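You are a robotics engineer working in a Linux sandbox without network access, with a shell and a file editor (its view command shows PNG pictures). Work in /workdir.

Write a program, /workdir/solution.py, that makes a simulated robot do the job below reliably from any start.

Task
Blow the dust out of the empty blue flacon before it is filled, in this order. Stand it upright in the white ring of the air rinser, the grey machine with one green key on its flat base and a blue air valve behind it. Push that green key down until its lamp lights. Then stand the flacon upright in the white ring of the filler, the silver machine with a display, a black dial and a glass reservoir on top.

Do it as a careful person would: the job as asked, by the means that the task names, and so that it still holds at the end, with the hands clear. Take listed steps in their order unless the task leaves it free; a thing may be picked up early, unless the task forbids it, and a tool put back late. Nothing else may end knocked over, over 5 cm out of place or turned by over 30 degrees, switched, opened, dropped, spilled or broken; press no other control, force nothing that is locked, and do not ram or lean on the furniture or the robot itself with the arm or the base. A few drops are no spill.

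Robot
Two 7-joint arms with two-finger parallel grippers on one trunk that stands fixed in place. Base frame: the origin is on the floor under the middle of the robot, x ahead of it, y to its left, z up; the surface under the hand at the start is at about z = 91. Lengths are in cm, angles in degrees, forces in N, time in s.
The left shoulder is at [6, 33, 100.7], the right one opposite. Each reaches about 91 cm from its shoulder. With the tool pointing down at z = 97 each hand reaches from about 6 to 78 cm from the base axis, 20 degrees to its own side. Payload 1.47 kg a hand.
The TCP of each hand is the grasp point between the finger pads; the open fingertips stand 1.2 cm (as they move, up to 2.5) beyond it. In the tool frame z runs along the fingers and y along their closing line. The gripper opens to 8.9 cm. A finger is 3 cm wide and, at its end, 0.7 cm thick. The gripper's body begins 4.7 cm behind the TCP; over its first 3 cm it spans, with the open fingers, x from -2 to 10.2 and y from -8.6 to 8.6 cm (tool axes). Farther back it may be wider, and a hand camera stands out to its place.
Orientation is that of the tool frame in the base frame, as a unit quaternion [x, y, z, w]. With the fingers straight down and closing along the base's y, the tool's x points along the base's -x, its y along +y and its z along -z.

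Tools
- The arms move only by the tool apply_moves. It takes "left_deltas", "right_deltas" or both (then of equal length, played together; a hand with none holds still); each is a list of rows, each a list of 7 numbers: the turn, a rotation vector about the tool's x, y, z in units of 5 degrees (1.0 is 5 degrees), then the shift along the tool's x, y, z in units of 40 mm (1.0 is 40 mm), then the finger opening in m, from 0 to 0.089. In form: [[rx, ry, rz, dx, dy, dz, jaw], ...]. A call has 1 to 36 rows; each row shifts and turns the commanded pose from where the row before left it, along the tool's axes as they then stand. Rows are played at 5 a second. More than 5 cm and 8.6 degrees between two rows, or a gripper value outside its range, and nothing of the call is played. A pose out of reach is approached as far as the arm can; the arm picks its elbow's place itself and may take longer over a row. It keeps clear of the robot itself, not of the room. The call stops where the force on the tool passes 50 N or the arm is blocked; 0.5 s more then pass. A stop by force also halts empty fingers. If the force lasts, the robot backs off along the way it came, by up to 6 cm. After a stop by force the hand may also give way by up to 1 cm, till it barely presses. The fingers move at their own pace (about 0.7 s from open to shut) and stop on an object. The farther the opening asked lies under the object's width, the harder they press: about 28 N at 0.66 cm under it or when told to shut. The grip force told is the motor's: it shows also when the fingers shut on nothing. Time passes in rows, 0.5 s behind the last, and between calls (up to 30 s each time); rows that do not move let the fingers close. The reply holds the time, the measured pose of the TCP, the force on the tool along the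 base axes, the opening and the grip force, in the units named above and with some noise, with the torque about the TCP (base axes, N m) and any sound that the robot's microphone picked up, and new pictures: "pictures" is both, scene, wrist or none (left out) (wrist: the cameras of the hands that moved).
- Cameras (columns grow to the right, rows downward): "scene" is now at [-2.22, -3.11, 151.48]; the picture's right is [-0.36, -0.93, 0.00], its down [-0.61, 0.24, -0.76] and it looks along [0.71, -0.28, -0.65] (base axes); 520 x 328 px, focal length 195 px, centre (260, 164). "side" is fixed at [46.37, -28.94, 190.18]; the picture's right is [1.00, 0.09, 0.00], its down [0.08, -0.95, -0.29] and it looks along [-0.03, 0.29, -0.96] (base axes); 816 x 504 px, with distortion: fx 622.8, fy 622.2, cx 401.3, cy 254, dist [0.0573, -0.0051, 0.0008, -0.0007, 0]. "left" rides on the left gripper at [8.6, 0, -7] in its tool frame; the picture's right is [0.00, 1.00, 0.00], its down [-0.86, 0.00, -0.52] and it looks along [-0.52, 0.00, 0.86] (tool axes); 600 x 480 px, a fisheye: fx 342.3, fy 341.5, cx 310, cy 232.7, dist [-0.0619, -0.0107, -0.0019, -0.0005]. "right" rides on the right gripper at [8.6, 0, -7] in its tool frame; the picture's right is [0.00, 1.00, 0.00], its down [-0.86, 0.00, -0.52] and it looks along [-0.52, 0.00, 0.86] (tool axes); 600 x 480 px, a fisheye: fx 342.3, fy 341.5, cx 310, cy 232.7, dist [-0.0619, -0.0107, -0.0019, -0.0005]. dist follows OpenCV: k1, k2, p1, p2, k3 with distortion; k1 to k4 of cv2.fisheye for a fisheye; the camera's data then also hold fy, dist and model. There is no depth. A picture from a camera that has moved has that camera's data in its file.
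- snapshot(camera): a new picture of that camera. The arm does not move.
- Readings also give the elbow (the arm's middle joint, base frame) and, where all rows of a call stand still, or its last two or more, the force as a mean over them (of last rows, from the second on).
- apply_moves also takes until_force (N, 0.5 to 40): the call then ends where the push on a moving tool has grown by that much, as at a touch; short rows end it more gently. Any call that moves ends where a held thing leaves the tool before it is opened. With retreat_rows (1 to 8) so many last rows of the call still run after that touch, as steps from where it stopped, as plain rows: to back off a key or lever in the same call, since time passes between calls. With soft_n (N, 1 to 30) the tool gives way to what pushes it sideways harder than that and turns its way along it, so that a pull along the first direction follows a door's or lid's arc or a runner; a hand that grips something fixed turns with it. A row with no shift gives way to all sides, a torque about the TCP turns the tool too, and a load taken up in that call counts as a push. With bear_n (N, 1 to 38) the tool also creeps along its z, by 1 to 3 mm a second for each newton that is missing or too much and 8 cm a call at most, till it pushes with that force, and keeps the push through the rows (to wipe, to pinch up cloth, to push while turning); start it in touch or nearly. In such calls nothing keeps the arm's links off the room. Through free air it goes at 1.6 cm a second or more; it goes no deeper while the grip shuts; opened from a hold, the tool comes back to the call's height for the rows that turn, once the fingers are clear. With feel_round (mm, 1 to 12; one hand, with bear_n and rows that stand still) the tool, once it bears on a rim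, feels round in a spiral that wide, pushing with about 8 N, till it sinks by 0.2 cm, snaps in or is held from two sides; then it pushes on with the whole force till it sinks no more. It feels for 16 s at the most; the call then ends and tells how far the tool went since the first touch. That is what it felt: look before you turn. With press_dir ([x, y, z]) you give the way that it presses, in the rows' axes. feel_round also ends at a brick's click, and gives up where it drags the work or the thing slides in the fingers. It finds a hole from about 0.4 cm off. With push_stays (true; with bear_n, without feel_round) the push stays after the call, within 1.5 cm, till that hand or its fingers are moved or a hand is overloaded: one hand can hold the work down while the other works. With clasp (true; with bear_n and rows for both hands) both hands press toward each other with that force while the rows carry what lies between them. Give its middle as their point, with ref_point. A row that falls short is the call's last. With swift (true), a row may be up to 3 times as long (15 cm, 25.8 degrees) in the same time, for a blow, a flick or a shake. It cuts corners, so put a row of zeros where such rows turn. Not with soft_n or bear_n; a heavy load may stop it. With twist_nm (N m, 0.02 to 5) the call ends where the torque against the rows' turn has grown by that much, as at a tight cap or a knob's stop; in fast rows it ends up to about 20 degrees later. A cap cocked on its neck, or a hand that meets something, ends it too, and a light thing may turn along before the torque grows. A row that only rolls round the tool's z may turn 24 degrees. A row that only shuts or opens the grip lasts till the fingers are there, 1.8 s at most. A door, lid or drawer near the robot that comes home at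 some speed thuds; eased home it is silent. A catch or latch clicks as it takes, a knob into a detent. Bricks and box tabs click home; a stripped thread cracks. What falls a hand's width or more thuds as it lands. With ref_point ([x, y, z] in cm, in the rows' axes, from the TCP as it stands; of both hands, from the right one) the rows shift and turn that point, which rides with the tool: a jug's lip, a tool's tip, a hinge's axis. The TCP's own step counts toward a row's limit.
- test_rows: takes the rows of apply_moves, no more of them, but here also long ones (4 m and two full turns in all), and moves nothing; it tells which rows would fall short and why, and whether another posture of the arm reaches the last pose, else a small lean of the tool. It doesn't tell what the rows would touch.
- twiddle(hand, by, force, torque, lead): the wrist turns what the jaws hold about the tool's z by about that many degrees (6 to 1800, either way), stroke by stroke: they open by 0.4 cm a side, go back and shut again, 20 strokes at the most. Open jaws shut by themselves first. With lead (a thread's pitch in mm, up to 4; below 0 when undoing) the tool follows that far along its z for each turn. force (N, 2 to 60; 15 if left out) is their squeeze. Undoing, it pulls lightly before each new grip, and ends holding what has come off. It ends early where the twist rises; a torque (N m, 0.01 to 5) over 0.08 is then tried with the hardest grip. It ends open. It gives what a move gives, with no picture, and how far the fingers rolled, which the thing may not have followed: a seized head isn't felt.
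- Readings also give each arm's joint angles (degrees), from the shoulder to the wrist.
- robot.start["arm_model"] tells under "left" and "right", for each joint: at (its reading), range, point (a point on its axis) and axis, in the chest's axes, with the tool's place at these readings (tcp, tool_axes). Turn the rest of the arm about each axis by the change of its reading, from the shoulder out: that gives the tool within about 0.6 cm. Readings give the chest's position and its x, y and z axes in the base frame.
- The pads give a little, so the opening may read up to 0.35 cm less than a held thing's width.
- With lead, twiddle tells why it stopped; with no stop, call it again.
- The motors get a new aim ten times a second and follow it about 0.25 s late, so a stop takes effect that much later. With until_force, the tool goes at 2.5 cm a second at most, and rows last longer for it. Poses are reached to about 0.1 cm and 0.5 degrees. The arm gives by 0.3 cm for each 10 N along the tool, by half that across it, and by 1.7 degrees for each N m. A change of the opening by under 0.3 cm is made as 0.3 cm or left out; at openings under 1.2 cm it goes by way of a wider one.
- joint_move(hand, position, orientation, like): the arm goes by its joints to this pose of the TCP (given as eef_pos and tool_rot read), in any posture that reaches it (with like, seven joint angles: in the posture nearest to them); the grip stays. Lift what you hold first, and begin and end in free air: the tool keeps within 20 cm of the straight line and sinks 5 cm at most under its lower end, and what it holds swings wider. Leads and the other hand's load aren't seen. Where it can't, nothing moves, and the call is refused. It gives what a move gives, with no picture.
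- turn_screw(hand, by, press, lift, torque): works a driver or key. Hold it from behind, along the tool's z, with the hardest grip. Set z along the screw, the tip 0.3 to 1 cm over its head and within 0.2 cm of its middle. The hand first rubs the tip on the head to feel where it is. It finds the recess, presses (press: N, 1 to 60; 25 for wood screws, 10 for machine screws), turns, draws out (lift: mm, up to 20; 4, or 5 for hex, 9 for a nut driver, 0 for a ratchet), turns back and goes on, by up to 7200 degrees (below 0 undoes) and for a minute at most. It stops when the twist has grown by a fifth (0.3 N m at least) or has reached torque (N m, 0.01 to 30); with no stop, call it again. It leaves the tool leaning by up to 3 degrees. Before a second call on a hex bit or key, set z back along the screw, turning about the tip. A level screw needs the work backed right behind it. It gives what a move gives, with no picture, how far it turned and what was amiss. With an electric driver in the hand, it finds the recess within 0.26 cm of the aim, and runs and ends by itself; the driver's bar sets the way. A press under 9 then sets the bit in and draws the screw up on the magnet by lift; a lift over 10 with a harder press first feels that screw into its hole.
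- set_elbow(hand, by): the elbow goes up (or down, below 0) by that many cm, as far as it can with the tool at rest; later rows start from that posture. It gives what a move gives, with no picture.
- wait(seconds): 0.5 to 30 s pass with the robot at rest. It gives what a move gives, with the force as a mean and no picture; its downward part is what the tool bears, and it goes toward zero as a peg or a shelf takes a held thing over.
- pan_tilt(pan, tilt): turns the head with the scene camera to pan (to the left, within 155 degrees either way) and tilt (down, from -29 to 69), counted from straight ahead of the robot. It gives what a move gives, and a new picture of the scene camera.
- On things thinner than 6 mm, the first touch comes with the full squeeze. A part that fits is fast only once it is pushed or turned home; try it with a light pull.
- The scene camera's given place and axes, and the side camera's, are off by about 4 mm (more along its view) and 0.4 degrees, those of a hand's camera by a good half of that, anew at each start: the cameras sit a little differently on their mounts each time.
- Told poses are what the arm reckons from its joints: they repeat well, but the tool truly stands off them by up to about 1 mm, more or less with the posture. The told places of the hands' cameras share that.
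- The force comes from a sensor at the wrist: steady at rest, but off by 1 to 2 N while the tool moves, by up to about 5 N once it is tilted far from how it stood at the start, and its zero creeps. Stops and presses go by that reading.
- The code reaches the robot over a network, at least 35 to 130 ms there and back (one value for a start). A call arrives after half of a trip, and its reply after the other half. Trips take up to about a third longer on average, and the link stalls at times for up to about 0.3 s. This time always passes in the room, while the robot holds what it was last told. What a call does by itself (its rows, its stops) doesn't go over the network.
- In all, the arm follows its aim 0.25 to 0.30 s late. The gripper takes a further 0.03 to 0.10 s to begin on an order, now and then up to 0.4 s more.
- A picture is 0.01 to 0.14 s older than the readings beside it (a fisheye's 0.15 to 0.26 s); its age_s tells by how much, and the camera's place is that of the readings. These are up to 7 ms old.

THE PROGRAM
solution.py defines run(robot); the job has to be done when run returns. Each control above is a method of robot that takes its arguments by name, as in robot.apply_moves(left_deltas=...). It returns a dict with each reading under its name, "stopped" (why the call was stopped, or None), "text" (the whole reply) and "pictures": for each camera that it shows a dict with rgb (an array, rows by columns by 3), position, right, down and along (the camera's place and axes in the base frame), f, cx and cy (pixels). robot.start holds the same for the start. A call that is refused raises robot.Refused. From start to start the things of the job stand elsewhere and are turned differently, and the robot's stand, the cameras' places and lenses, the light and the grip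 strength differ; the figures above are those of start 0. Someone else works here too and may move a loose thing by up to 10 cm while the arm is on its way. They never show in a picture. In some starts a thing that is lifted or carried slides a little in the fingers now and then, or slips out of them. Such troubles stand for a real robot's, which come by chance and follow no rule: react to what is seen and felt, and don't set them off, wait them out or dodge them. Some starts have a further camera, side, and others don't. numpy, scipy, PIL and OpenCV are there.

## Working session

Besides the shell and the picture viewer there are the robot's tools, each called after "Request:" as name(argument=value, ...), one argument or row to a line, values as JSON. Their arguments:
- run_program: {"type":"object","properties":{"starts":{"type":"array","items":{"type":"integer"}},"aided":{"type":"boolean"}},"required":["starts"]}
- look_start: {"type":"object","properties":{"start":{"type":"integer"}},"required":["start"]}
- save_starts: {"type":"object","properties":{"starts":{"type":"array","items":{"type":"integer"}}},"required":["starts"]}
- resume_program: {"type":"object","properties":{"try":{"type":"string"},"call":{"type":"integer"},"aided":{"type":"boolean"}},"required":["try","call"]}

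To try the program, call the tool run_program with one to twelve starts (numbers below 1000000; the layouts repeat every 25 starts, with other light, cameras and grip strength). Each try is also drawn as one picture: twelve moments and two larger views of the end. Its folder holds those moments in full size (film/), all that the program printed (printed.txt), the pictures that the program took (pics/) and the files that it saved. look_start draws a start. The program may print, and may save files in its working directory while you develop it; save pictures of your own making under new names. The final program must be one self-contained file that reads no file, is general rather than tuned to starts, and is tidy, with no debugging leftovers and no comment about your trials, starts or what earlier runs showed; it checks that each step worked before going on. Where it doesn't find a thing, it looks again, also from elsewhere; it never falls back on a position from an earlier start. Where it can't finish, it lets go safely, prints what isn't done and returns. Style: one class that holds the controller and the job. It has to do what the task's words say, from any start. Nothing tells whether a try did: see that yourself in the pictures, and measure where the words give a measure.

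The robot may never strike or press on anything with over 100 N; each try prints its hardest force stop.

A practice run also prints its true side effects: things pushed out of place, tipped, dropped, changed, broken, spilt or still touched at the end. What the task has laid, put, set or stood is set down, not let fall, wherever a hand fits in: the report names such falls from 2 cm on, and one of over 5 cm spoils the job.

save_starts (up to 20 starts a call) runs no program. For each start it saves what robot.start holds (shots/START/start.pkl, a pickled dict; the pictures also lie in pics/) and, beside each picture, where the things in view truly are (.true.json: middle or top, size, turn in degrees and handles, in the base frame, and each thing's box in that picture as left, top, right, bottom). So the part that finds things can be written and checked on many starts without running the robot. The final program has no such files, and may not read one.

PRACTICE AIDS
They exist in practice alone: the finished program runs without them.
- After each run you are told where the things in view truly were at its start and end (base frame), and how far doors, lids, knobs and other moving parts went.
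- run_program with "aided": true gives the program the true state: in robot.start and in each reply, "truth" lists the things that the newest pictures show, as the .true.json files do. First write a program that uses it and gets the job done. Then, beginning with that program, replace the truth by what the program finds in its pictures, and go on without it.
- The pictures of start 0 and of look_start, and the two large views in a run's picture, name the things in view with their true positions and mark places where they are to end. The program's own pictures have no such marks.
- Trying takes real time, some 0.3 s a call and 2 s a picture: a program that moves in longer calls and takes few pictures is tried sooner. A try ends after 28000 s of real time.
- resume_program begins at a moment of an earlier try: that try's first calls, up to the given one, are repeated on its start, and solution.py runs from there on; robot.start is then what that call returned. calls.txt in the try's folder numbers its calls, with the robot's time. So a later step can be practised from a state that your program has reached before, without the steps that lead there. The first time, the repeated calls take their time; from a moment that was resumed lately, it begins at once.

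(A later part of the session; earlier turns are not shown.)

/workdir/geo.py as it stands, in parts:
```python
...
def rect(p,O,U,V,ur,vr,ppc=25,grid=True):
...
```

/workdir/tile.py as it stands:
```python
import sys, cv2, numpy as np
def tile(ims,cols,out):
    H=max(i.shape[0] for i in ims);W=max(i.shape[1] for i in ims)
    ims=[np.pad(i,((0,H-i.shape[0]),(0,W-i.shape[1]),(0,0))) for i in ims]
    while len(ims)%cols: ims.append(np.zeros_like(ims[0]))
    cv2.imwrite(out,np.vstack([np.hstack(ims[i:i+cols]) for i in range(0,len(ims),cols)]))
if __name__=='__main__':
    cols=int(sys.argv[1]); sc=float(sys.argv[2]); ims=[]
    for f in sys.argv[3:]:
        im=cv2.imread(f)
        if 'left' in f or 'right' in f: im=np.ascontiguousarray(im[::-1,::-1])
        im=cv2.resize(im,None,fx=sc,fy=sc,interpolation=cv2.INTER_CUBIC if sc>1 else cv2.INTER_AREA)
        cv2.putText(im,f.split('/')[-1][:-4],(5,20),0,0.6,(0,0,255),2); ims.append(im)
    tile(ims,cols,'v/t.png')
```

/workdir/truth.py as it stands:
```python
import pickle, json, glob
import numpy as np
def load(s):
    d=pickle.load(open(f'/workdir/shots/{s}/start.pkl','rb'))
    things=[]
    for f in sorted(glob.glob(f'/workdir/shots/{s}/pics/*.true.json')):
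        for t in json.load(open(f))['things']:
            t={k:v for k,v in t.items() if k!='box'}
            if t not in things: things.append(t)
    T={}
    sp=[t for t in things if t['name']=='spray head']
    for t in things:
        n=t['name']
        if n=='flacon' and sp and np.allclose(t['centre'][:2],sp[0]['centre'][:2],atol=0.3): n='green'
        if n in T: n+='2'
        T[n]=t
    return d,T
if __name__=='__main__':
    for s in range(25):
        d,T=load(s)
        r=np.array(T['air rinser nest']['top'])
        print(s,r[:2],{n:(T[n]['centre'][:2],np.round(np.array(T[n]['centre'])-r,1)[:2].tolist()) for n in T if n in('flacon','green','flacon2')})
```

View /workdir/v/t.png

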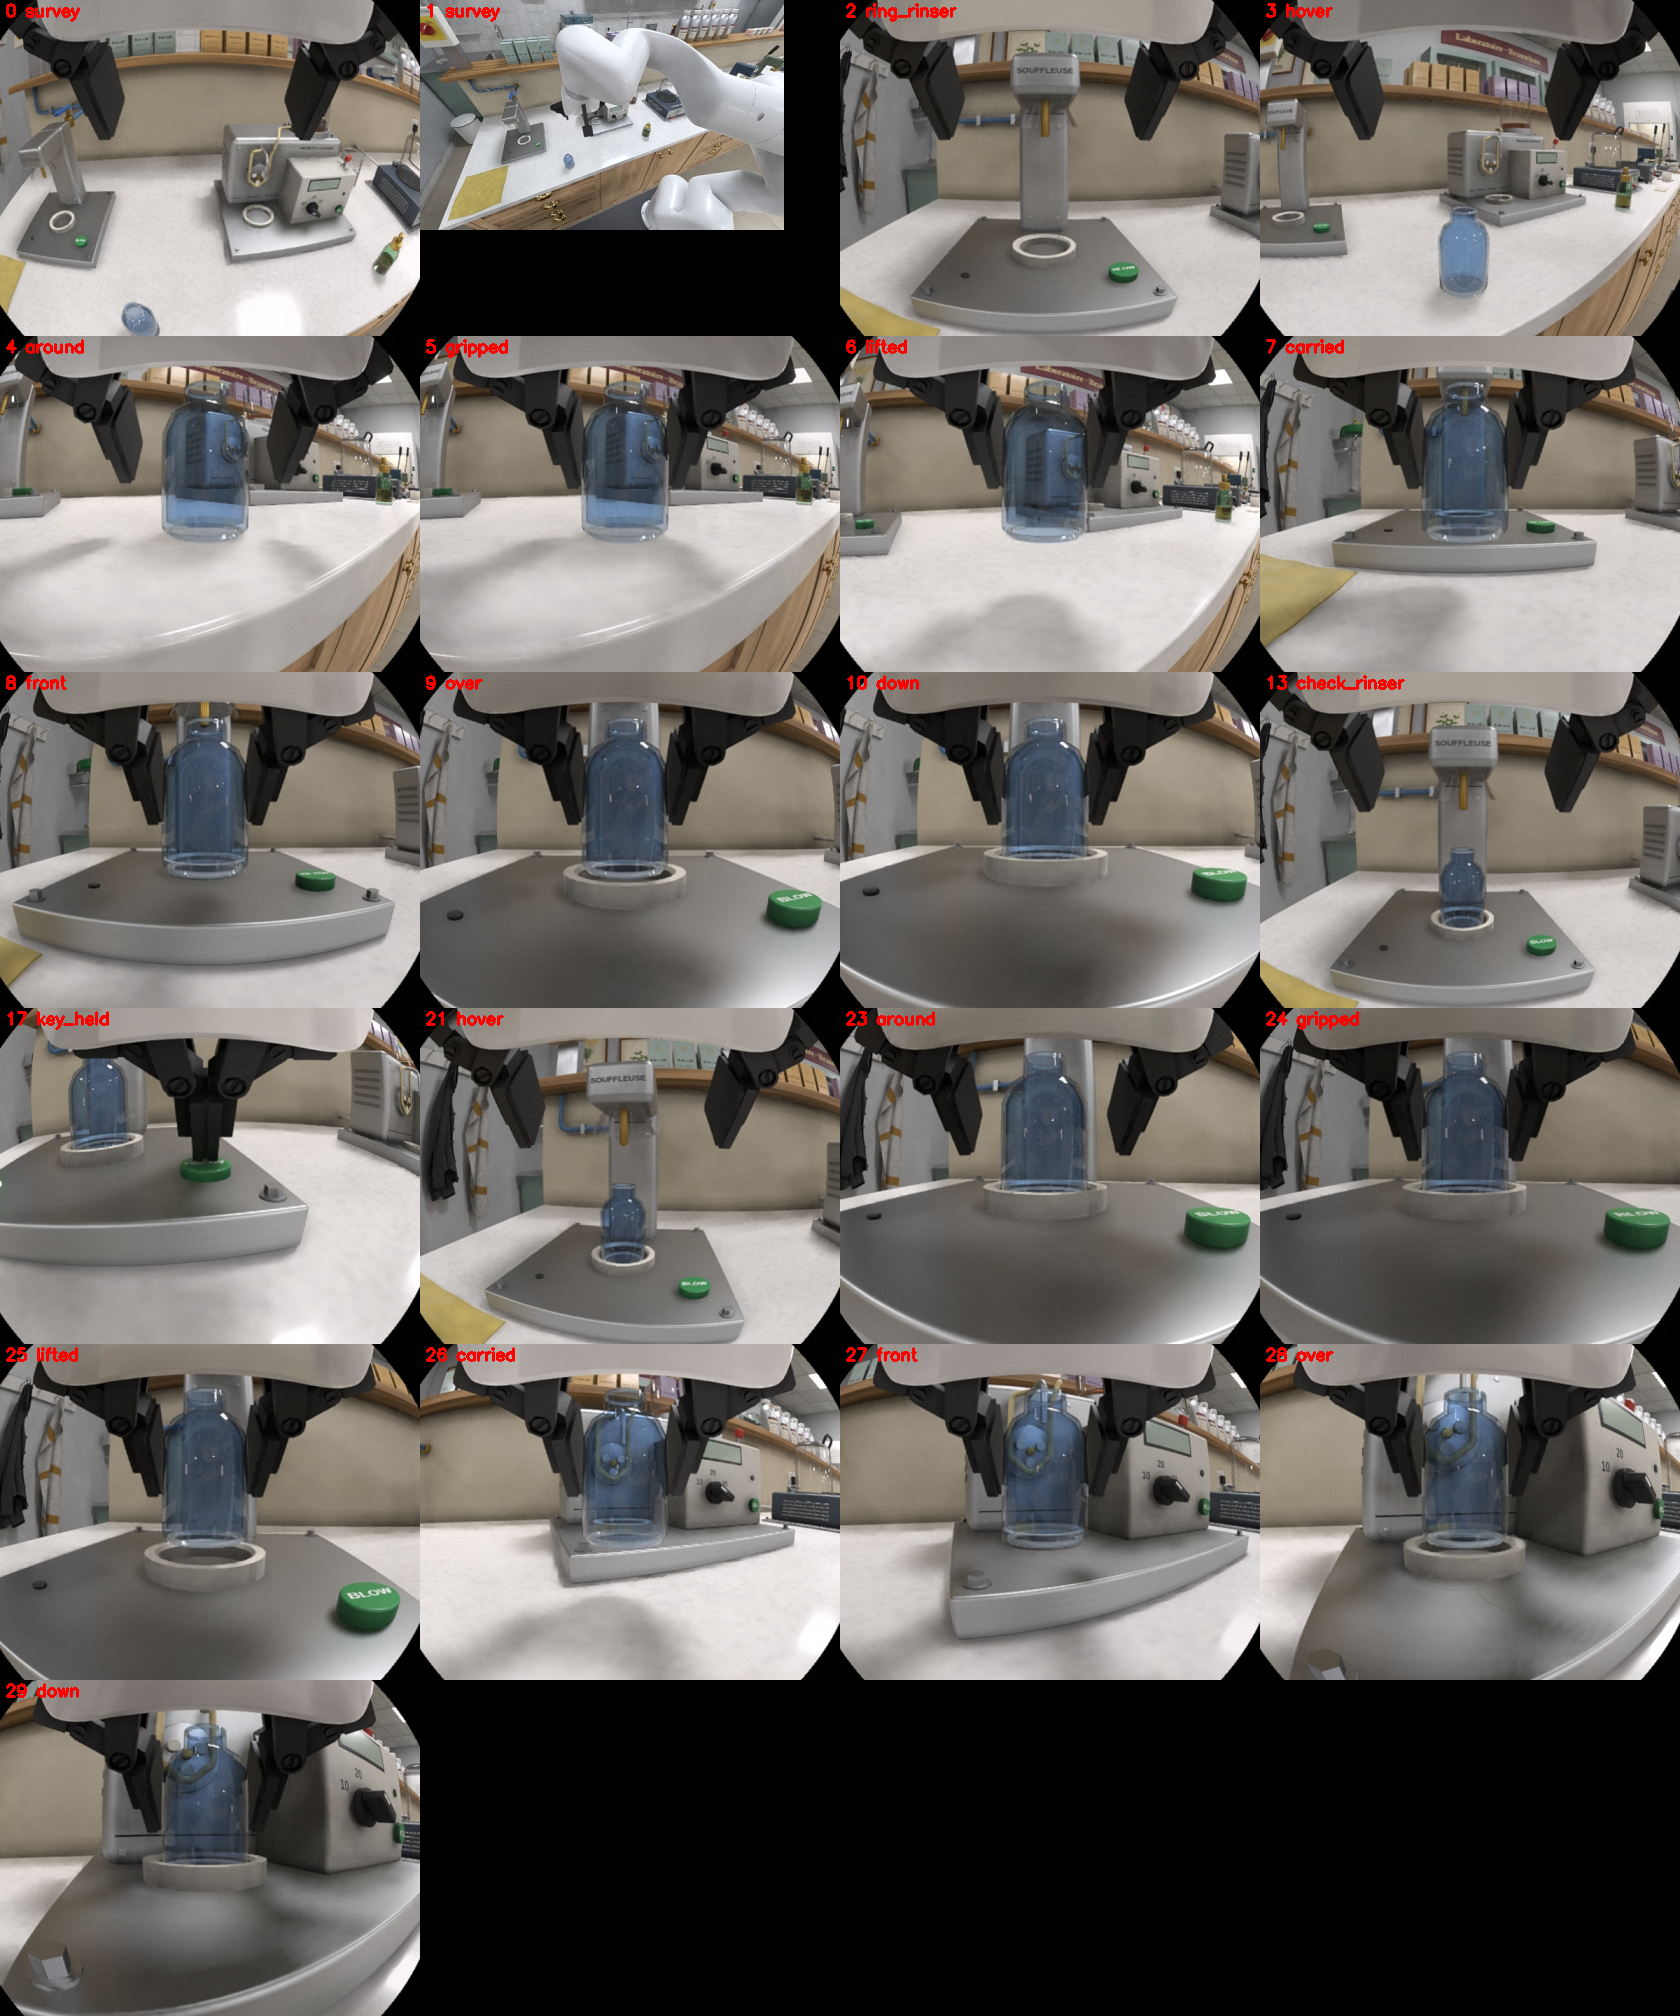

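```bash
cd /workdir && cat > blue1.py <<'E'
import pickle,glob,cv2,numpy as np
from tile import tile
ims=[]
for run,idx in [('005_start0',(3,5,8,27)),('006_start1',(3,5,6,8)),('006_start4',(3,5,13,27)),('006_start5',(3,5,13,32))]:
    L=pickle.load(open(f'runs/{run}/log.pkl','rb'))
    for i in idx:
        rgb=L[i][2]['rgb'][::-1,::-1].astype(np.float32)
        l=np.log(cv2.GaussianBlur(rgb,(0,0),0.8)+8)
        b=l[...,2]-l[...,0]
        sl=np.s_[50:310,200:390] if L[i][0] in('gripped','lifted','front') else np.s_[200:460,200:390]
        a=np.clip(rgb[sl][:,:,::-1],0,255).astype(np.uint8)
        c=cv2.applyColorMap(np.clip((b[sl]+0.4)*180,0,255).astype(np.uint8),cv2.COLORMAP_JET)
        ims.append(cv2.resize(np.hstack([a,c]),None,fx=1.25,fy=1.25))
tile(ims,4,'v/t.png')
E
python blue1.py
```

```text
(no output)
```

View /workdir/v/t.png

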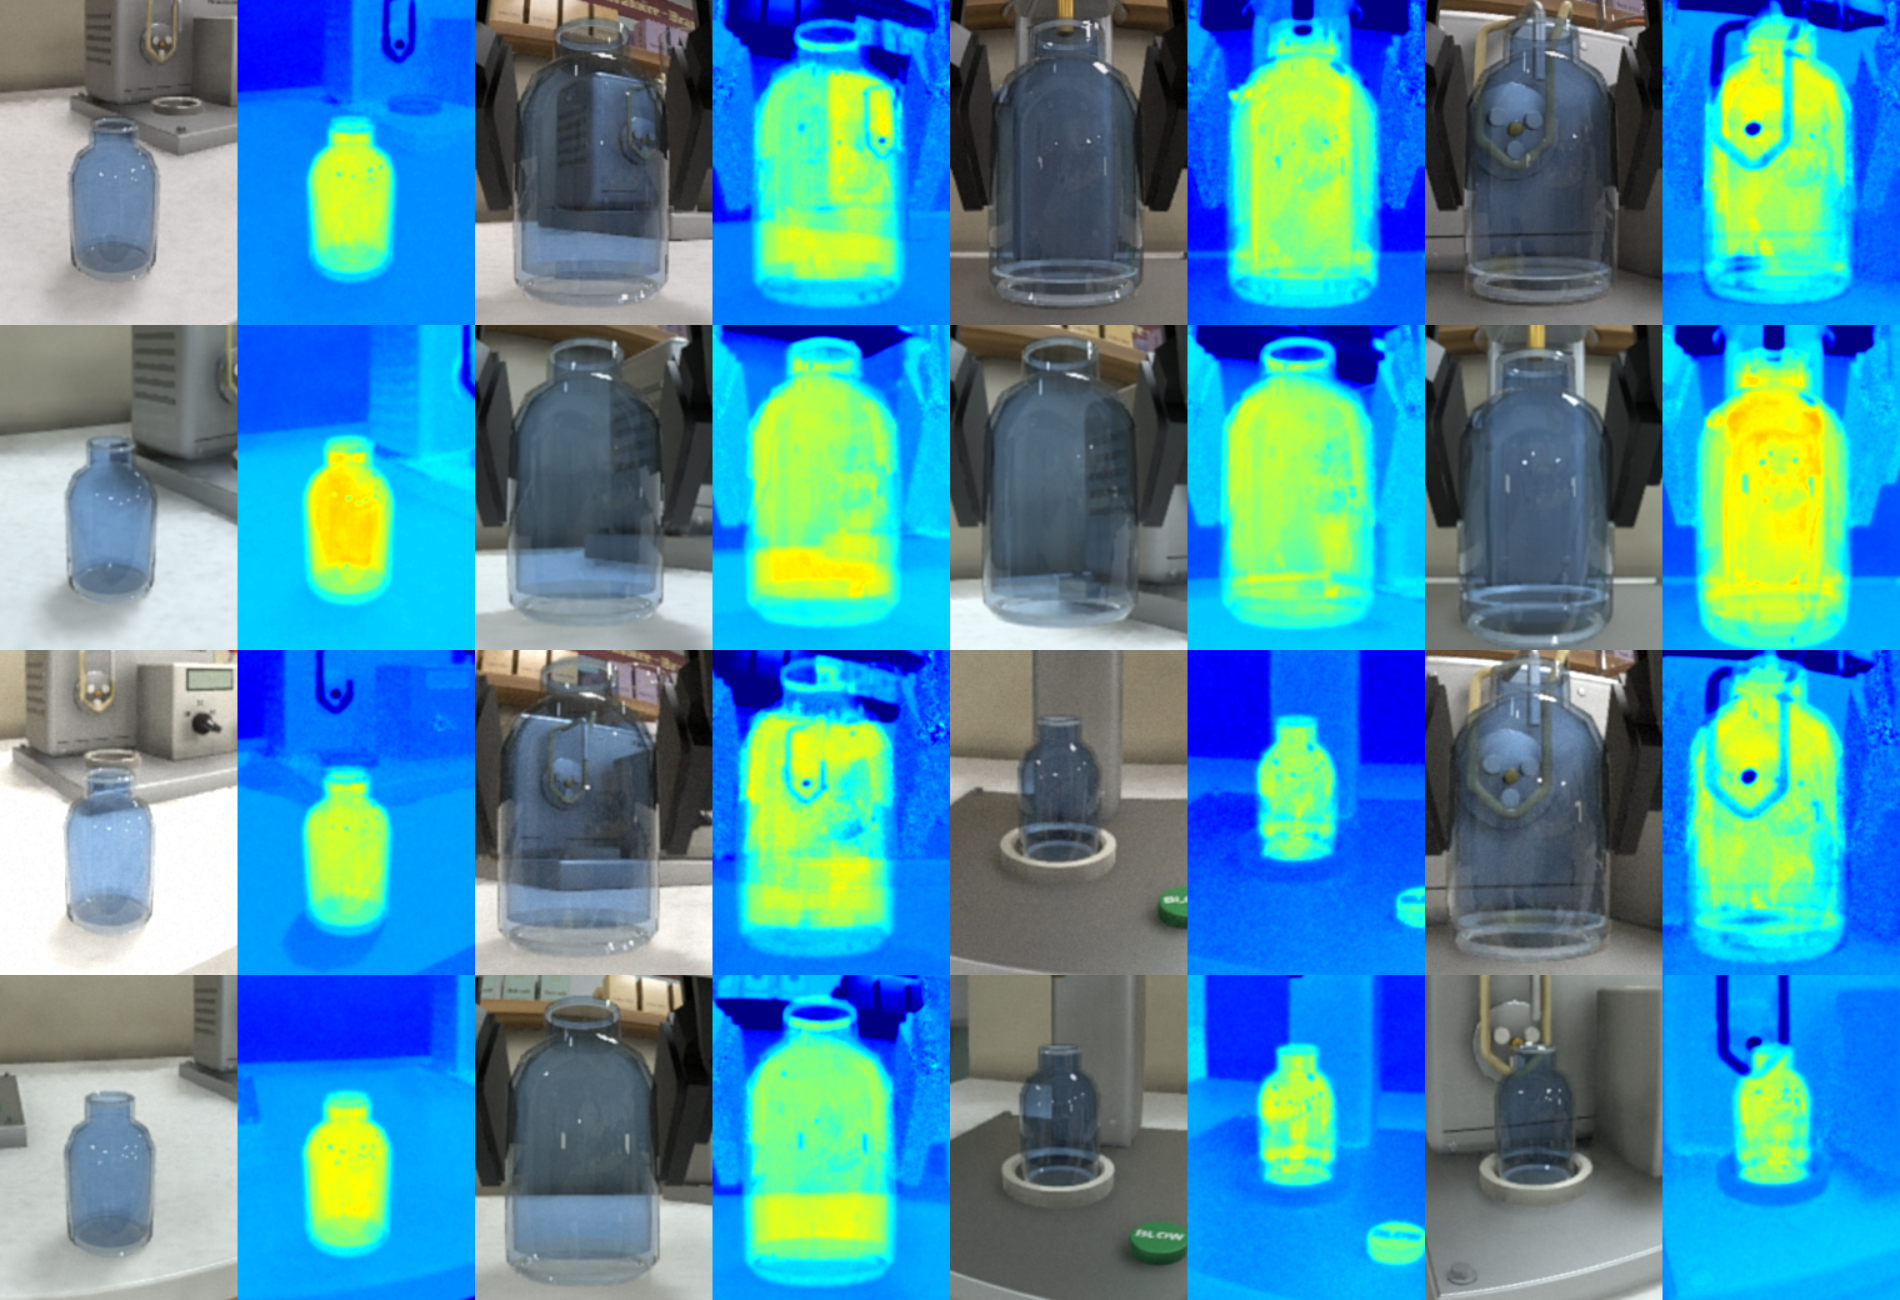

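```bash
cd /workdir && cat > dev.py <<'E'
import pickle,glob,cv2,numpy as np
from scipy.spatial.transform import Rotation
from tile import tile
np.set_printoptions(suppress=True,precision=2,linewidth=200)
def logs(pat='runs/00[56]_start*'):
    for f in sorted(glob.glob(pat+'/log.pkl')):
        yield f.split('/')[1],pickle.load(open(f,'rb'))
def thing(tr,name):
    sp=[t for t in tr if t['name']=='spray head']
    for t in tr:
        green=name in('flacon','green') and t['name']=='flacon' and (sp and np.allclose(t['centre'][:2],sp[0]['centre'][:2],atol=.3) or abs(t['size'][0]-t['size'][1])>.3 and 0)
        if name=='green' and green: return t
        if t['name']==name and not green: return t
def toolpose(now,hand='right'):
    P=np.eye(4); P[:3,:3]=Rotation.from_quat(now[hand+'_tool_rot']).as_matrix(); P[:3,3]=now[hand+'_eef_pos']; return P
E
cat > prof.py <<'E'
from dev import *
from geo import *
ims=[]
for run,i in [('005_start0',4),('006_start5',4),('006_start5',6)]:
    L=pickle.load(open(f'runs/{run}/log.pkl','rb'))
    tag,cam,p,now,tr=L[i]; f=thing(tr,'flacon'); print(tag,f)
    foot=np.array(f['centre'])-[0,0,3.9]
    d=foot-p['position']; d[2]=0; d/=np.linalg.norm(d); U=np.array([d[1],-d[0],0])
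    ims.append(rect(p,foot,U,[0,0,1],(-3,3),(-1,9),100))
tile(ims,3,'v/t.png')
E
python prof.py
```

```text
around {'name': 'flacon', 'centre': [35.4, -1.8, 94.9], 'size': [4.4, 4.4, 7.8], 'yaw': -24.0, 'tilt': 0, 'foot_top_z': [91.0, 98.8]}
around {'name': 'flacon', 'centre': [52.3, 4.8, 94.9], 'size': [4.4, 4.4, 7.8], 'yaw': 64.0, 'tilt': 0, 'foot_top_z': [91.0, 98.8]}
lifted {'name': 'flacon', 'centre': [52.3, 4.8, 98.4], 'size': [4.4, 4.4, 7.8], 'yaw': 64.0, 'tilt': 0, 'foot_top_z': [94.5, 102.3]}
```

View /workdir/v/t.png

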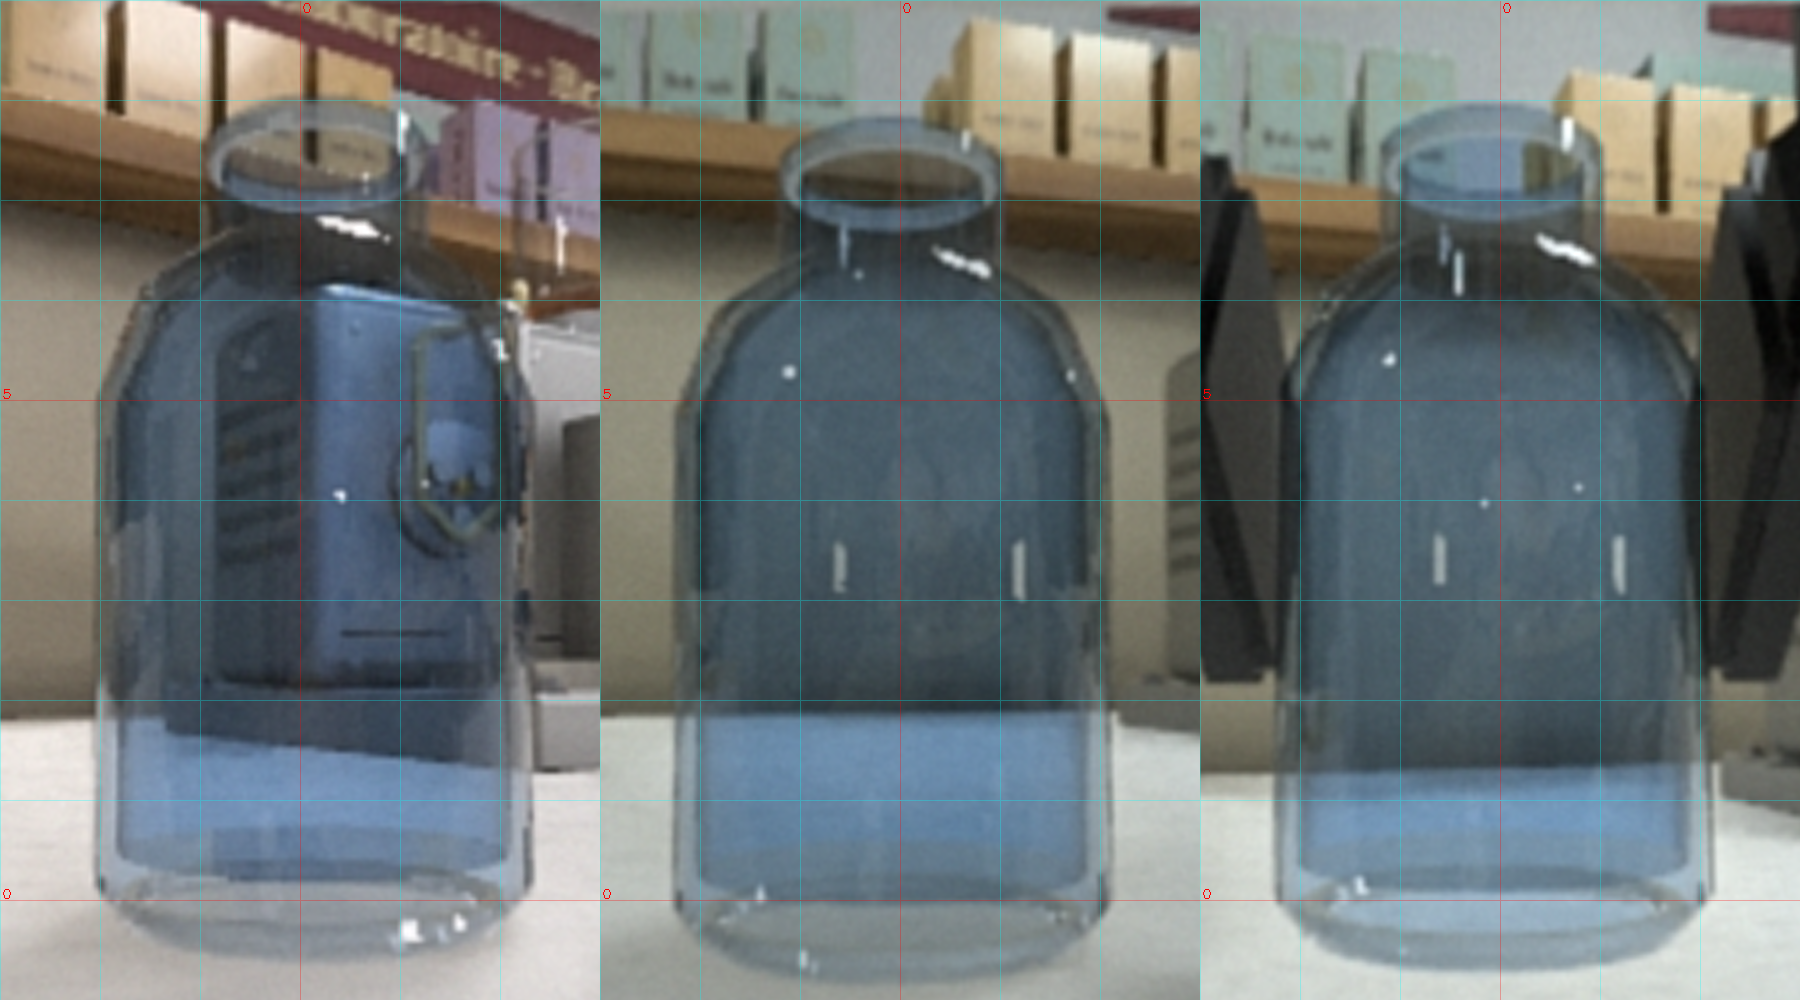

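```bash
cd /workdir && cat > r1.py <<'E'
from dev import *
from geo import *
ims=[]
for run,L in logs():
    row=[]
    T={}
    for l in L:
        for t in l[4]: T.setdefault(t['name'],t)
    for tag,name in [('survey','air rinser nest'),('survey','filler nest'),('ring_rinser','air rinser nest'),('ring_filler','filler nest')]:
        ls=[l for l in L if l[0]==tag and l[1]=='right']
        if not ls: row.append(np.zeros((180,180,3),np.uint8)); continue
        p=ls[0][2]; c=np.array(T[name]['top'])+[0,0,.8]
        row.append(rect(p,c,[0,-1,0],[1,0,0],(-6,6),(-6,6),15,False))
    ims.append(np.hstack(row))
tile(ims,2,'v/t.png')
E
python r1.py
```

```text
(no output)
```

View /workdir/v/t.png

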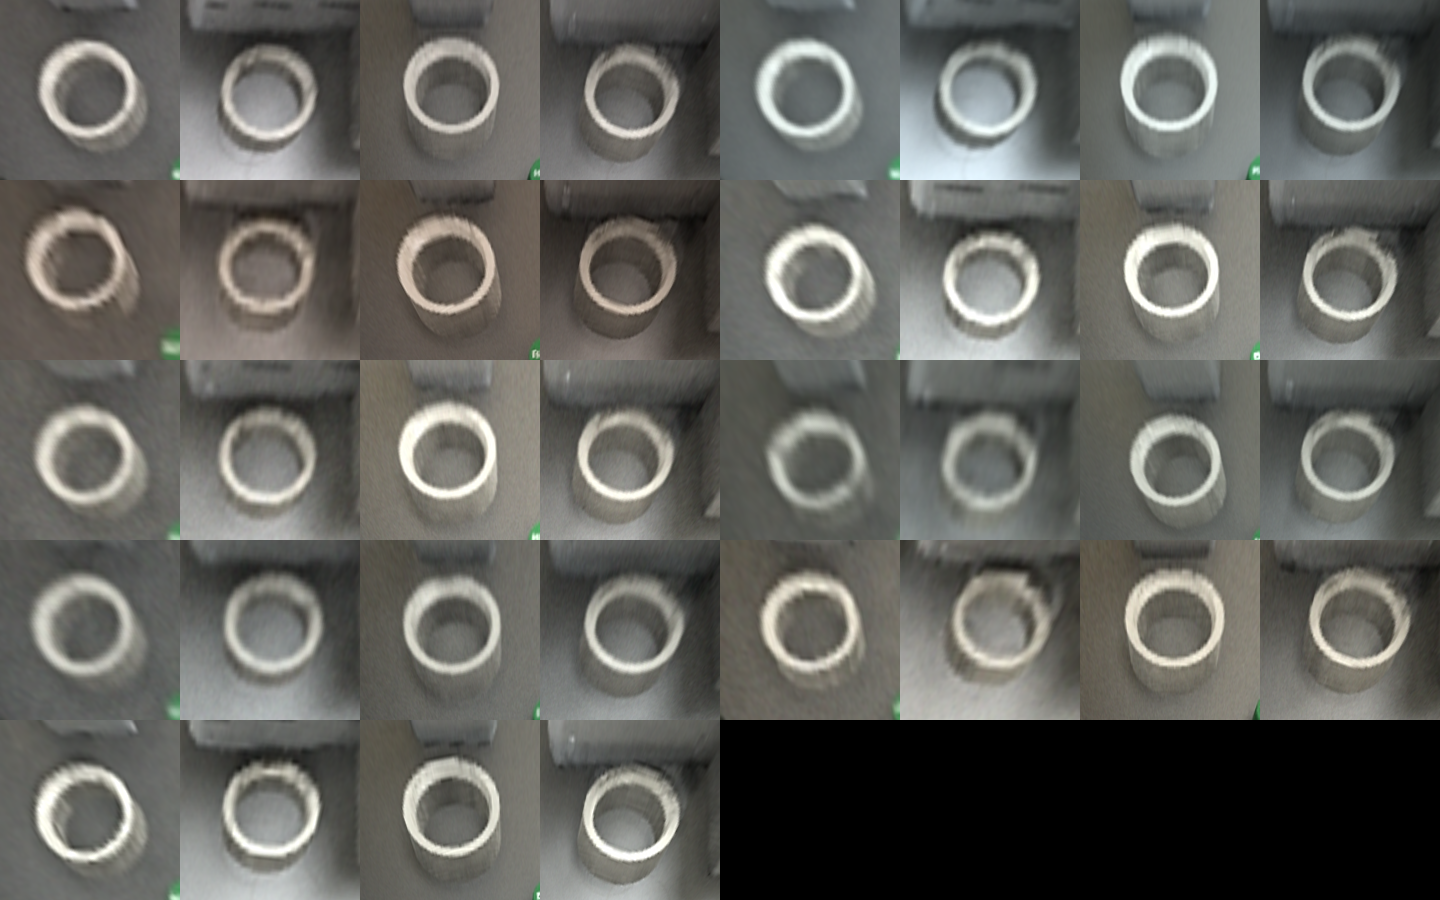

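```bash
cd /workdir && python - <<'E'
from truth import load
import numpy as np
seen=set()
for s in range(25):
    d,T=load(s)
    for c,p in d['pictures'].items():
        seen.add((c,p.get('model'),p['rgb'].shape,len(p.get('dist',[])) if p.get('dist') is not None else None))
    if s<4: print({c:(p['f'],p['cx'],p['cy'],p.get('dist')) for c,p in d['pictures'].items()})
    if s==0: print(type(d['pictures']['scene']['position']), d.keys())
print(seen)
print(sorted(round(load(s)[0]['pictures']['right']['f']) for s in range(25)))
E
cat > vision.py <<'E'
import cv2
import numpy as np
from scipy import ndimage
from scipy.spatial.transform import Rotation

UP = np.array([0.0, 0.0, 1.0])
COUNTER, PLATE, RIM = 91.0, 93.0, 93.8
RING_INNER, RING_OUTER = 2.45, 3.15
FLACON_BODY = [(1.9, 0.0), (2.15, 0.3), (2.15, 5.2), (1.85, 6.1), (1.1, 6.7)]
FLACON_NECK = [(1.1, 6.7), (1.1, 7.8)]
TURNS = np.radians(np.arange(0, 360, 5))
CIRCLE = np.c_[np.cos(TURNS), np.sin(TURNS), 0 * TURNS]


def unit(vectors):
    return vectors / np.linalg.norm(vectors, axis=-1, keepdims=True)


def across(axis):
    """Two unit vectors square to the axis and to each other."""
    first = unit(np.cross(axis, np.eye(3)[np.argmin(np.abs(axis))]))
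    return np.array([first, np.cross(axis, first)])


def lens(picture, angle):
    """Distance from the picture's centre, in focal lengths, of a ray at this angle to the view."""
    if picture.get("model") == "fisheye":
        return angle * np.polyval([*picture["dist"][::-1], 1.0], angle ** 2)
    return np.tan(angle)


def project(picture, points):
    x, y, z = ((points - picture["position"]) @ picture[axis] for axis in ("right", "down", "along"))
    radius = np.hypot(x, y) + 1e-9
    angle = np.arctan2(radius, z)
    scale = np.where(angle < 1.3, lens(picture, angle), 99.0) / radius
    column = picture["cx"] + picture["f"] * scale * x
    row = picture["cy"] + picture.get("fy", picture["f"]) * scale * y
    return np.stack([column, row], -1).astype(np.float32) - 0.5


def sight_line(picture, pixel):
    x = (pixel[0] + 0.5 - picture["cx"]) / picture["f"]
    y = (pixel[1] + 0.5 - picture["cy"]) / picture.get("fy", picture["f"])
    angles = np.linspace(0, 1.3, 200)
    angle = np.interp(np.hypot(x, y), lens(picture, angles), angles)
    sideways = unit(x * picture["right"] + y * picture["down"] + 1e-9)
    return np.cos(angle) * picture["along"] + np.sin(angle) * sideways


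def sample(picture, layer, points):
    pixels = project(picture, points)
    return cv2.remap(layer, pixels[..., 0], pixels[..., 1], cv2.INTER_LINEAR, borderValue=np.nan)


def develop(picture):
    """Adds the white-balanced layers that the searches work on."""
    logs = np.log(cv2.GaussianBlur(picture["rgb"].astype(np.float32), (0, 0), 0.7) + 8)
    red, green, blue = logs.transpose(2, 0, 1)
    bright = green > np.percentile(green, 60)
    cast = np.percentile((blue - red)[bright], 70)
    neutral = bright & (np.abs(blue - red - cast) < 0.04)
    green, blue = green - np.median((green - red)[neutral]), blue - cast
    return {**picture, "light": red.copy(), "blue": np.minimum(blue - red, 3 * (blue - green) + 0.15),
            "green": green - np.maximum(red, blue)}


def flacon_outline(eye, foot, axis):
    """Points on the flacon's outline as seen from the eye, with their outward normals."""
    view = unit(foot + 4 * axis - eye)
    plane, circle = across(view), CIRCLE[:, :2] @ across(axis)
    parts = []
    for profile in (FLACON_BODY, FLACON_NECK):
        points = np.concatenate([foot - eye + radius * circle + height * axis for radius, height in profile])
        flat = (points @ plane.T / (points @ view)[:, None]).astype(np.float32)
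        hull = cv2.convexHull(flat, returnPoints=False).ravel()
        loop = points[np.r_[hull, hull[0]]]
        run = np.r_[0, np.cumsum(np.linalg.norm(np.diff(loop, axis=0), axis=1))]
        points = np.stack([np.interp(np.arange(0, run[-1], 0.15), run, column) for column in loop.T], 1)
        normals = unit(np.cross(np.roll(points, -1, 0) - np.roll(points, 1, 0), points))
        parts.append((points, normals, flat[hull]))
    outline = []
    for (points, normals, _), (_, _, other) in zip(parts, parts[::-1]):
        beyond = points + 0.2 * normals
        flat = beyond @ plane.T / (beyond @ view)[:, None]
        free = [cv2.pointPolygonTest(other, point, False) < 0 for point in flat.tolist()]
        outline.append((points[free] + eye, normals[free]))
    return [np.concatenate(column) for column in zip(*outline)]


def ring_outline(eye, centre, axis):
    """Points on both edges of a ring's top, with the normals that point off it."""
    circle = CIRCLE[:, :2] @ across(axis)
    points = np.concatenate([centre + RING_OUTER * circle, centre + RING_INNER * circle])
    off = np.concatenate([circle, -circle])
    normals = unit(np.cross(np.cross(axis, off), points - eye))
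    return points, normals * np.sign(np.sum(normals * off, 1, keepdims=True))


def fit_outline(picture, layer, outline, origin, axis, leeway, reaches, step):
    """Moves an outline onto the edges of a layer; leeway is the doubt in x, y, z and the tilts about x and y."""
    eye, moved = picture["position"], np.zeros(5)
    place, upright = origin, axis
    for reach in reaches:
        points, normals = outline(eye, place, upright)
        pixel = np.linalg.norm(place - eye) / picture["f"]
        offsets = np.arange(-reach - 3 * pixel, reach + 3 * pixel, pixel / 3)
        values = sample(picture, picture[layer], points[:, None] + offsets[:, None] * normals[:, None])
        fall = np.nan_to_num(-ndimage.gaussian_filter1d(values, 3.0, order=1, mode="nearest"))
        peak = np.argmax(fall * np.exp(-0.5 * (offsets / reach) ** 2), 1)
        near = np.maximum(fall, 0) ** 2 * (np.abs(np.arange(len(offsets)) - peak[:, None]) <= 4)
        found = near @ offsets / (near.sum(1) + 1e-12)
        strength = np.clip(fall[np.arange(len(peak)), peak] * 10 / step, 0, 1)
        slopes = np.c_[normals, np.cross(points - place, normals)[:, :2]]
        change = np.zeros(5)
        for tolerance in (reach, reach / 2, reach / 3, reach / 4):
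            miss = found - slopes @ change
            weight = strength ** 2 / (1 + (miss / max(tolerance, pixel)) ** 2) ** 2 / (2 * pixel) ** 2
            change = np.linalg.solve(slopes.T * weight @ slopes + np.diag(leeway ** -2.0),
                                     slopes.T * weight @ found - moved / leeway ** 2)
        moved += change
        place, upright = origin + moved[:3], Rotation.from_rotvec([*moved[3:], 0.0]).apply(axis)
    return place, upright, np.mean((np.abs(miss) < 0.06 + pixel) * (strength > 0.4))
E
cat > t1.py <<'E'
from dev import *
from vision import *
import time,sys
for run,L in logs():
    T={}
    for l in L:
        for t in l[4]: T.setdefault(t['name'],t)
    print(run)
    for tag,cam,p,now,tr in L:
        if cam!='right': continue
        P=toolpose(now); h=np.arctan2(P[1,2],P[0,2]); R=Rotation.from_euler('z',h).as_matrix()
        if tag.startswith('ring_'):
            c=np.array(T['air rinser nest' if 'rinser' in tag else 'filler nest']['top'])+[0,0,.8]
            o,a,q=fit_outline(develop(p),'light',ring_outline,c,UP,np.array([1,1,1,1e-4,1e-4]),(.35,.25,.15,.15,.15),.3)
            print('  %-12s'%tag,(o-c)@R,'%.2f'%q)
        elif tag in('hover','gripped','lifted','carried','front','check_rinser','check_filler'):
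            f=thing(tr,'flacon')
            if f is None or f['tilt']>0: continue
            c=np.array(f['centre'])-3.9*UP; t=time.time()
            o,a,q=fit_outline(develop(p),'blue',flacon_outline,c,UP,np.array([1,1,1,.1,.1]),(.6,.4,.25,.2,.2),.2)
            print('  %-12s'%tag,(o-c)@R,np.degrees(a@R)[:2].round(1),'%.2f'%q, ((o+3.9*a)-c-3.9*UP)@R)
E
python t1.py
```

```text
{'scene': (195.3, 260.0, 164.0, None), 'right': (342.3, 310.0, 232.7, array([-0.0619, -0.0107, -0.0019, -0.0005])), 'left': (342.3, 310.0, 232.7, array([-0.0619, -0.0107, -0.0019, -0.0005])), 'side': (622.8, 401.3, 254.0, array([ 0.0573, -0.0051,  0.0008, -0.0007,  0.    ]))}
<class 'numpy.ndarray'> dict_keys(['stopped', 'text', 'time_s', 'left_eef_pos', 'left_tool_rot', 'left_ft_force', 'left_torque', 'left_opening', 'left_finger_force', 'left_joint angles', 'left_elbow', 'right_eef_pos', 'right_tool_rot', 'right_ft_force', 'right_torque', 'right_opening', 'right_finger_force', 'right_joint angles', 'right_elbow', 'chest position', 'chest axes', 'head pan, tilt', 'pictures', 'arm_model'])
{'scene': (214.5, 260.0, 164.0, None), 'right': (342.3, 310.0, 232.7, array([-0.0619, -0.0107, -0.0019, -0.0005])), 'left': (342.3, 310.0, 232.7, array([-0.0619, -0.0107, -0.0019, -0.0005])), 'side': (666.3, 401.3, 254.0, array([ 0.0573, -0.0051,  0.0008, -0.0007,  0.    ]))}
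{'scene': (221.0, 260.0, 164.0, None), 'right': (342.3, 310.0, 232.7, array([-0.0619, -0.0107, -0.0019, -0.0005])), 'left': (342.3, 310.0, 232.7, array([-0.0619, -0.0107, -0.0019, -0.0005])), 'side': (666.3, 401.3, 254.0, array([ 0.0573, -0.0051,  0.0008, -0.0007,  0.    ]))}
{'scene': (231.4, 260.0, 164.0, None), 'right': (342.3, 310.0, 232.7, array([-0.0619, -0.0107, -0.0019, -0.0005])), 'left': (342.3, 310.0, 232.7, array([-0.0619, -0.0107, -0.0019, -0.0005])), 'side': (640.6, 401.3, 254.0, array([ 0.0573, -0.0051,  0.0008, -0.0007,  0.    ]))}
{('side', 'radial', (504, 816, 3), 5), ('scene', None, (328, 520, 3), None), ('left', 'fisheye', (480, 600, 3), 4), ('right', 'fisheye', (480, 600, 3), 4)}
[342, 342, 342, 342, 342, 342, 342, 342, 342, 342, 342, 342, 342, 342, 342, 342, 342, 342, 342, 342, 342, 342, 342, 342, 342]
005_start0
  ring_rinser  [-0.1  -0.08  0.17] 0.82
  hover        [ 2.23 -0.1  -1.06] [-0.9  0. ] 0.97 [ 2.17 -0.1  -1.06]
  gripped      [0.9  0.02 0.27] [ 2.9 -0.5] 0.77 [ 1.1  -0.02  0.27]
  lifted       [ 0.45 -0.03 -0.17] [-3.1 -1.2] 0.72 [ 0.24 -0.11 -0.18]
  carried      [ 0.24 -0.13 -0.16] [ 0.  -0.4] 0.90 [ 0.25 -0.16 -0.16]
  front        [ 0.21 -0.1  -0.15] [ 0.3 -0.4] 0.81 [ 0.23 -0.12 -0.15]
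  check_rinser [ 2.28  0.1  -0.73] [ 9.3 -0.5] 0.93 [ 2.91  0.07 -0.78]
  ring_filler  [ 0.07 -0.11 -0.08] 0.80
  hover        [ 2.02 -0.15 -0.67] [8.7 0.7] 0.89 [ 2.62 -0.1  -0.71]
  gripped      [ 0.93 -0.26  0.38] [7.6 0.6] 0.79 [ 1.45 -0.22  0.35]
  lifted       [ 0.89 -0.25 -0.25] [-2.7  1.4] 0.83 [ 0.71 -0.15 -0.25]
  carried      [ 0.23 -0.08 -0.05] [ 3.7 -0.8] 0.75 [ 0.48 -0.13 -0.06]
  front        [ 0.45 -0.09 -0.15] [-2.3 -0.6] 0.84 [ 0.3  -0.12 -0.15]
  check_filler [ 1.64 -0.07 -0.4 ] [ 4.  -0.7] 0.89 [ 1.91 -0.11 -0.41]
006_start1
  ring_rinser  [-0.09  0.09  0.24] 0.79
  hover        [ 2.07  0.12 -0.65] [-2.6 -0.6] 0.95 [ 1.89  0.08 -0.65]
  gripped      [ 0.67 -0.05  0.07] [-5.5  0.9] 0.67 [0.29 0.01 0.05]
  lifted       [ 0.78 -0.08  0.12] [-6.9  1. ] 0.74 [ 0.3  -0.01  0.09]
  check_rinser [ 1.77  0.09 -0.52] [-0.4 -0. ] 0.94 [ 1.74  0.09 -0.52]
  ring_filler  [0.3  0.15 0.03] 0.99
  hover        [ 1.68  0.05 -0.16] [1.  0.3] 0.92 [ 1.74  0.07 -0.16]
  gripped      [ 0.23  0.14 -0.01] [-2.   0.1] 0.84 [ 0.09  0.15 -0.01]
  lifted       [ 0.33  0.1  -0.01] [-2.3 -0.1] 0.87 [ 0.18  0.1  -0.01]
  carried      [ 1.16 -0.23  0.14] [2.7 1.7] 0.81 [ 1.35 -0.11  0.14]
  front        [0. 0. 0.] [0. 0.] 0.00 [0. 0. 0.]
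  check_filler [0. 0. 0.] [0. 0.] 0.00 [0. 0. 0.]
006_start2
  ring_rinser  [-0.3   0.13  0.3 ] 0.79
  hover        [ 1.67  0.34 -0.56] [-2.9 -0.3] 0.93 [ 1.47  0.32 -0.57]
  lifted       [ 0.61 -0.28  0.35] [-8.   3.5] 0.44 [ 0.07 -0.04  0.3 ]
  carried      [0. 0. 0.] [0. 0.] 0.00 [0. 0. 0.]
  front        [0. 0. 0.] [0. 0.] 0.00 [0. 0. 0.]
  check_rinser [0. 0. 0.] [0. 0.] 0.00 [0. 0. 0.]
  ring_filler  [-0.36  0.26  0.23] 0.80
  hover        [ 2.04  0.26 -0.64] [-0.7 -0.8] 0.96 [ 1.99  0.21 -0.64]
  gripped      [0.49 0.07 0.15] [-6.5  1. ] 0.60 [0.05 0.13 0.13]
  lifted       [-0.11  0.28  0.17] [-1.2 -0.3] 0.73 [-0.19  0.26  0.17]
  check_filler [ 1.97  0.24 -0.38] [ 7.8 -0.7] 0.81 [ 2.5   0.19 -0.42]
006_start3
  ring_rinser  [-0.04 -0.07 -0.  ] 0.78
  hover        [ 2.04 -0.15 -1.03] [-1.2  0.5] 0.98 [ 1.96 -0.12 -1.03]
  gripped      [ 0.89 -0.28  0.19] [3.7 0.9] 0.65 [ 1.14 -0.22  0.18]
  ring_filler  [-0.11 -0.05 -0.07] 0.75
006_start4
  ring_rinser  [-0.64  0.18  0.28] 0.78
  hover        [ 1.76  0.1  -1.08] [0.6 0.5] 0.94 [ 1.8   0.13 -1.08]
  gripped      [0.37 0.01 0.4 ] [1.9 1.5] 0.73 [0.5  0.11 0.4 ]
  lifted       [-0.23  0.16  0.18] [2.6 0.4] 0.59 [-0.05  0.19  0.17]
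  carried      [-0.29  0.17 -0.13] [-0.2  0.6] 0.89 [-0.3   0.21 -0.13]
  front        [-0.22  0.18 -0.11] [-1.6  0.4] 0.85 [-0.33  0.21 -0.11]
  check_rinser [ 1.62  0.19 -0.54] [7.  0.8] 0.86 [ 2.1   0.25 -0.57]
  ring_filler  [ 0.21  0.24 -0.31] 0.95
  hover        [ 1.39  0.13 -0.3 ] [4.2 0.5] 0.92 [ 1.67  0.17 -0.31]
  gripped      [ 0.36  0.04 -0.13] [-1.7  1.6] 0.58 [ 0.24  0.14 -0.13]
  lifted       [ 0.24  0.05 -0.24] [-2.2  1.4] 0.78 [ 0.09  0.14 -0.24]
  check_filler [ 1.1   0.25 -0.34] [ 5.  -0.8] 0.80 [ 1.43  0.2  -0.35]
006_start5
  ring_rinser  [ 0.04 -0.08 -0.37] 0.78
  hover        [ 2.08  0.04 -1.04] [-0.3  0.6] 0.95 [ 2.06  0.08 -1.04]
  gripped      [ 0.86 -0.07  0.14] [2.8 1.2] 0.75 [1.05 0.02 0.13]
  lifted       [ 0.2   0.08 -0.25] [-0.4  0.2] 0.87 [ 0.18  0.1  -0.25]
  carried      [ 0.33  0.13 -0.11] [3.6 0.4] 0.70 [ 0.57  0.16 -0.12]
  front        [ 0.4   0.19 -0.33] [-1.4  0.4] 0.77 [ 0.31  0.21 -0.33]
  check_rinser [ 1.76  0.05 -0.38] [5.1 1.3] 0.92 [ 2.1   0.14 -0.4 ]
  ring_filler  [ 0.1   0.08 -0.23] 0.80
  hover        [ 1.83  0.03 -0.59] [3.8 0.6] 0.90 [ 2.09  0.07 -0.6 ]
  gripped      [1.14 0.09 0.26] [2.9 2. ] 0.75 [1.34 0.23 0.25]
  lifted       [ 0.41  0.13 -0.47] [1.3 0.4] 0.74 [ 0.5   0.16 -0.47]
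  carried      [ 1.19 -0.06 -0.08] [-4.3  1.1] 0.68 [ 0.89  0.01 -0.09]
  front        [1.34 0.03 0.07] [-1.   0.1] 0.76 [1.27 0.04 0.07]
  check_filler [ 1.79  0.17 -0.52] [ 5.2 -0.5] 0.82 [ 2.14  0.13 -0.54]
006_start6
  ring_rinser  [-0.48 -0.17  0.35] 0.81
  hover        [ 1.32 -0.24 -0.25] [0.4 0.8] 0.88 [ 1.35 -0.19 -0.25]
  gripped      [ 0.04 -0.11  0.08] [-1.6  0.1] 0.76 [-0.07 -0.1   0.08]
  lifted       [-0.01 -0.09  0.08] [-1.3  0. ] 0.77 [-0.1  -0.09  0.08]
  carried      [ 0.09 -0.2  -0.08] [1.6 1.6] 0.77 [ 0.2  -0.09 -0.09]
  front        [ 0.07 -0.06 -0.02] [1.5 0.8] 0.71 [ 0.17 -0.01 -0.02]
  check_rinser [ 1.81  0.03 -0.34] [ 8.3 -1.2] 0.85 [ 2.37 -0.05 -0.38]
  ring_filler  [-0.4  -0.06  0.36] 0.78
  hover        [ 1.9  -0.02 -0.42] [ 9.1 -0.2] 0.94 [ 2.52 -0.03 -0.47]
  gripped      [ 0.64 -0.3   0.21] [0.5 1.9] 0.57 [ 0.68 -0.17  0.2 ]
  lifted       [ 0.08 -0.1  -0.04] [0.7 0.2] 0.74 [ 0.13 -0.08 -0.04]
  check_filler [ 1.62 -0.24 -0.55] [ 1.1 -0.8] 0.80 [ 1.69 -0.3  -0.55]
006_start7
  ring_rinser  [-0.35 -0.26  0.47] 0.80
  hover        [ 1.06 -0.32 -0.57] [3.4 0.6] 0.72 [ 1.3  -0.28 -0.58]
  gripped      [-0.   -0.21  0.41] [-1.2 -0.3] 0.71 [-0.09 -0.23  0.41]
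  lifted       [ 0.3  -0.19  0.41] [-4.5 -0.3] 0.68 [-0.01 -0.21  0.4 ]
  carried      [-0.13 -0.23  0.37] [-0.5 -0.1] 0.83 [-0.16 -0.24  0.37]
  front        [-0.17 -0.23  0.28] [3.6 0.3] 0.77 [ 0.07 -0.21  0.28]
  check_rinser [ 2.01 -0.34 -0.09] [ 6.8 -0.1] 0.97 [ 2.48 -0.34 -0.12]
  ring_filler  [-0.18 -0.26  0.45] 0.82
  hover        [ 1.77 -0.35 -0.14] [ 7.4 -0. ] 0.91 [ 2.28 -0.35 -0.17]
  gripped      [ 0.85 -0.18  0.61] [-0.9 -1. ] 0.65 [ 0.78 -0.24  0.6 ]
  lifted       [ 0.29 -0.11  0.78] [ 8.1 -1.7] 0.82 [ 0.84 -0.23  0.74]
006_start8
  ring_rinser  [-0.54 -0.09  0.3 ] 0.81
  hover        [ 1.6  -0.04 -0.64] [-4.   0.5] 0.96 [ 1.33 -0.01 -0.65]
  lifted       [ 0.71 -0.54  0.16] [ 7.1 10.7] 0.24 [1.2  0.19 0.06]
  ring_filler  [-0.45 -0.11  0.09] 0.84
```

```bash
cd /workdir && cat > g1.py <<'E'
from dev import *
ims=[]
for run,idx in [('005_start0',(5,6,7,8,24,26,27)),('006_start5',(5,6,7,8,24,26,27)),('006_start4',(5,6,7,8,24,26,27))]:
    L=pickle.load(open(f'runs/{run}/log.pkl','rb'))
    for i in idx:
        rgb=L[i][2]['rgb'][::-1,::-1].astype(np.float32)
        l=np.log(cv2.GaussianBlur(rgb,(0,0),0.7)+15)[50:310,215:375]
        g=np.sqrt((cv2.Sobel(l,cv2.CV_32F,1,0)**2+cv2.Sobel(l,cv2.CV_32F,0,1)**2).mean(2))/8
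        c=np.clip(np.sqrt(g)*700-30,0,255).astype(np.uint8)
        ims.append(cv2.resize(cv2.cvtColor(c,cv2.COLOR_GRAY2BGR),None,fx=1.7,fy=1.7,interpolation=cv2.INTER_CUBIC))
tile(ims,7,'v/t.png')
E
python g1.py
```

```text
(no output)
```

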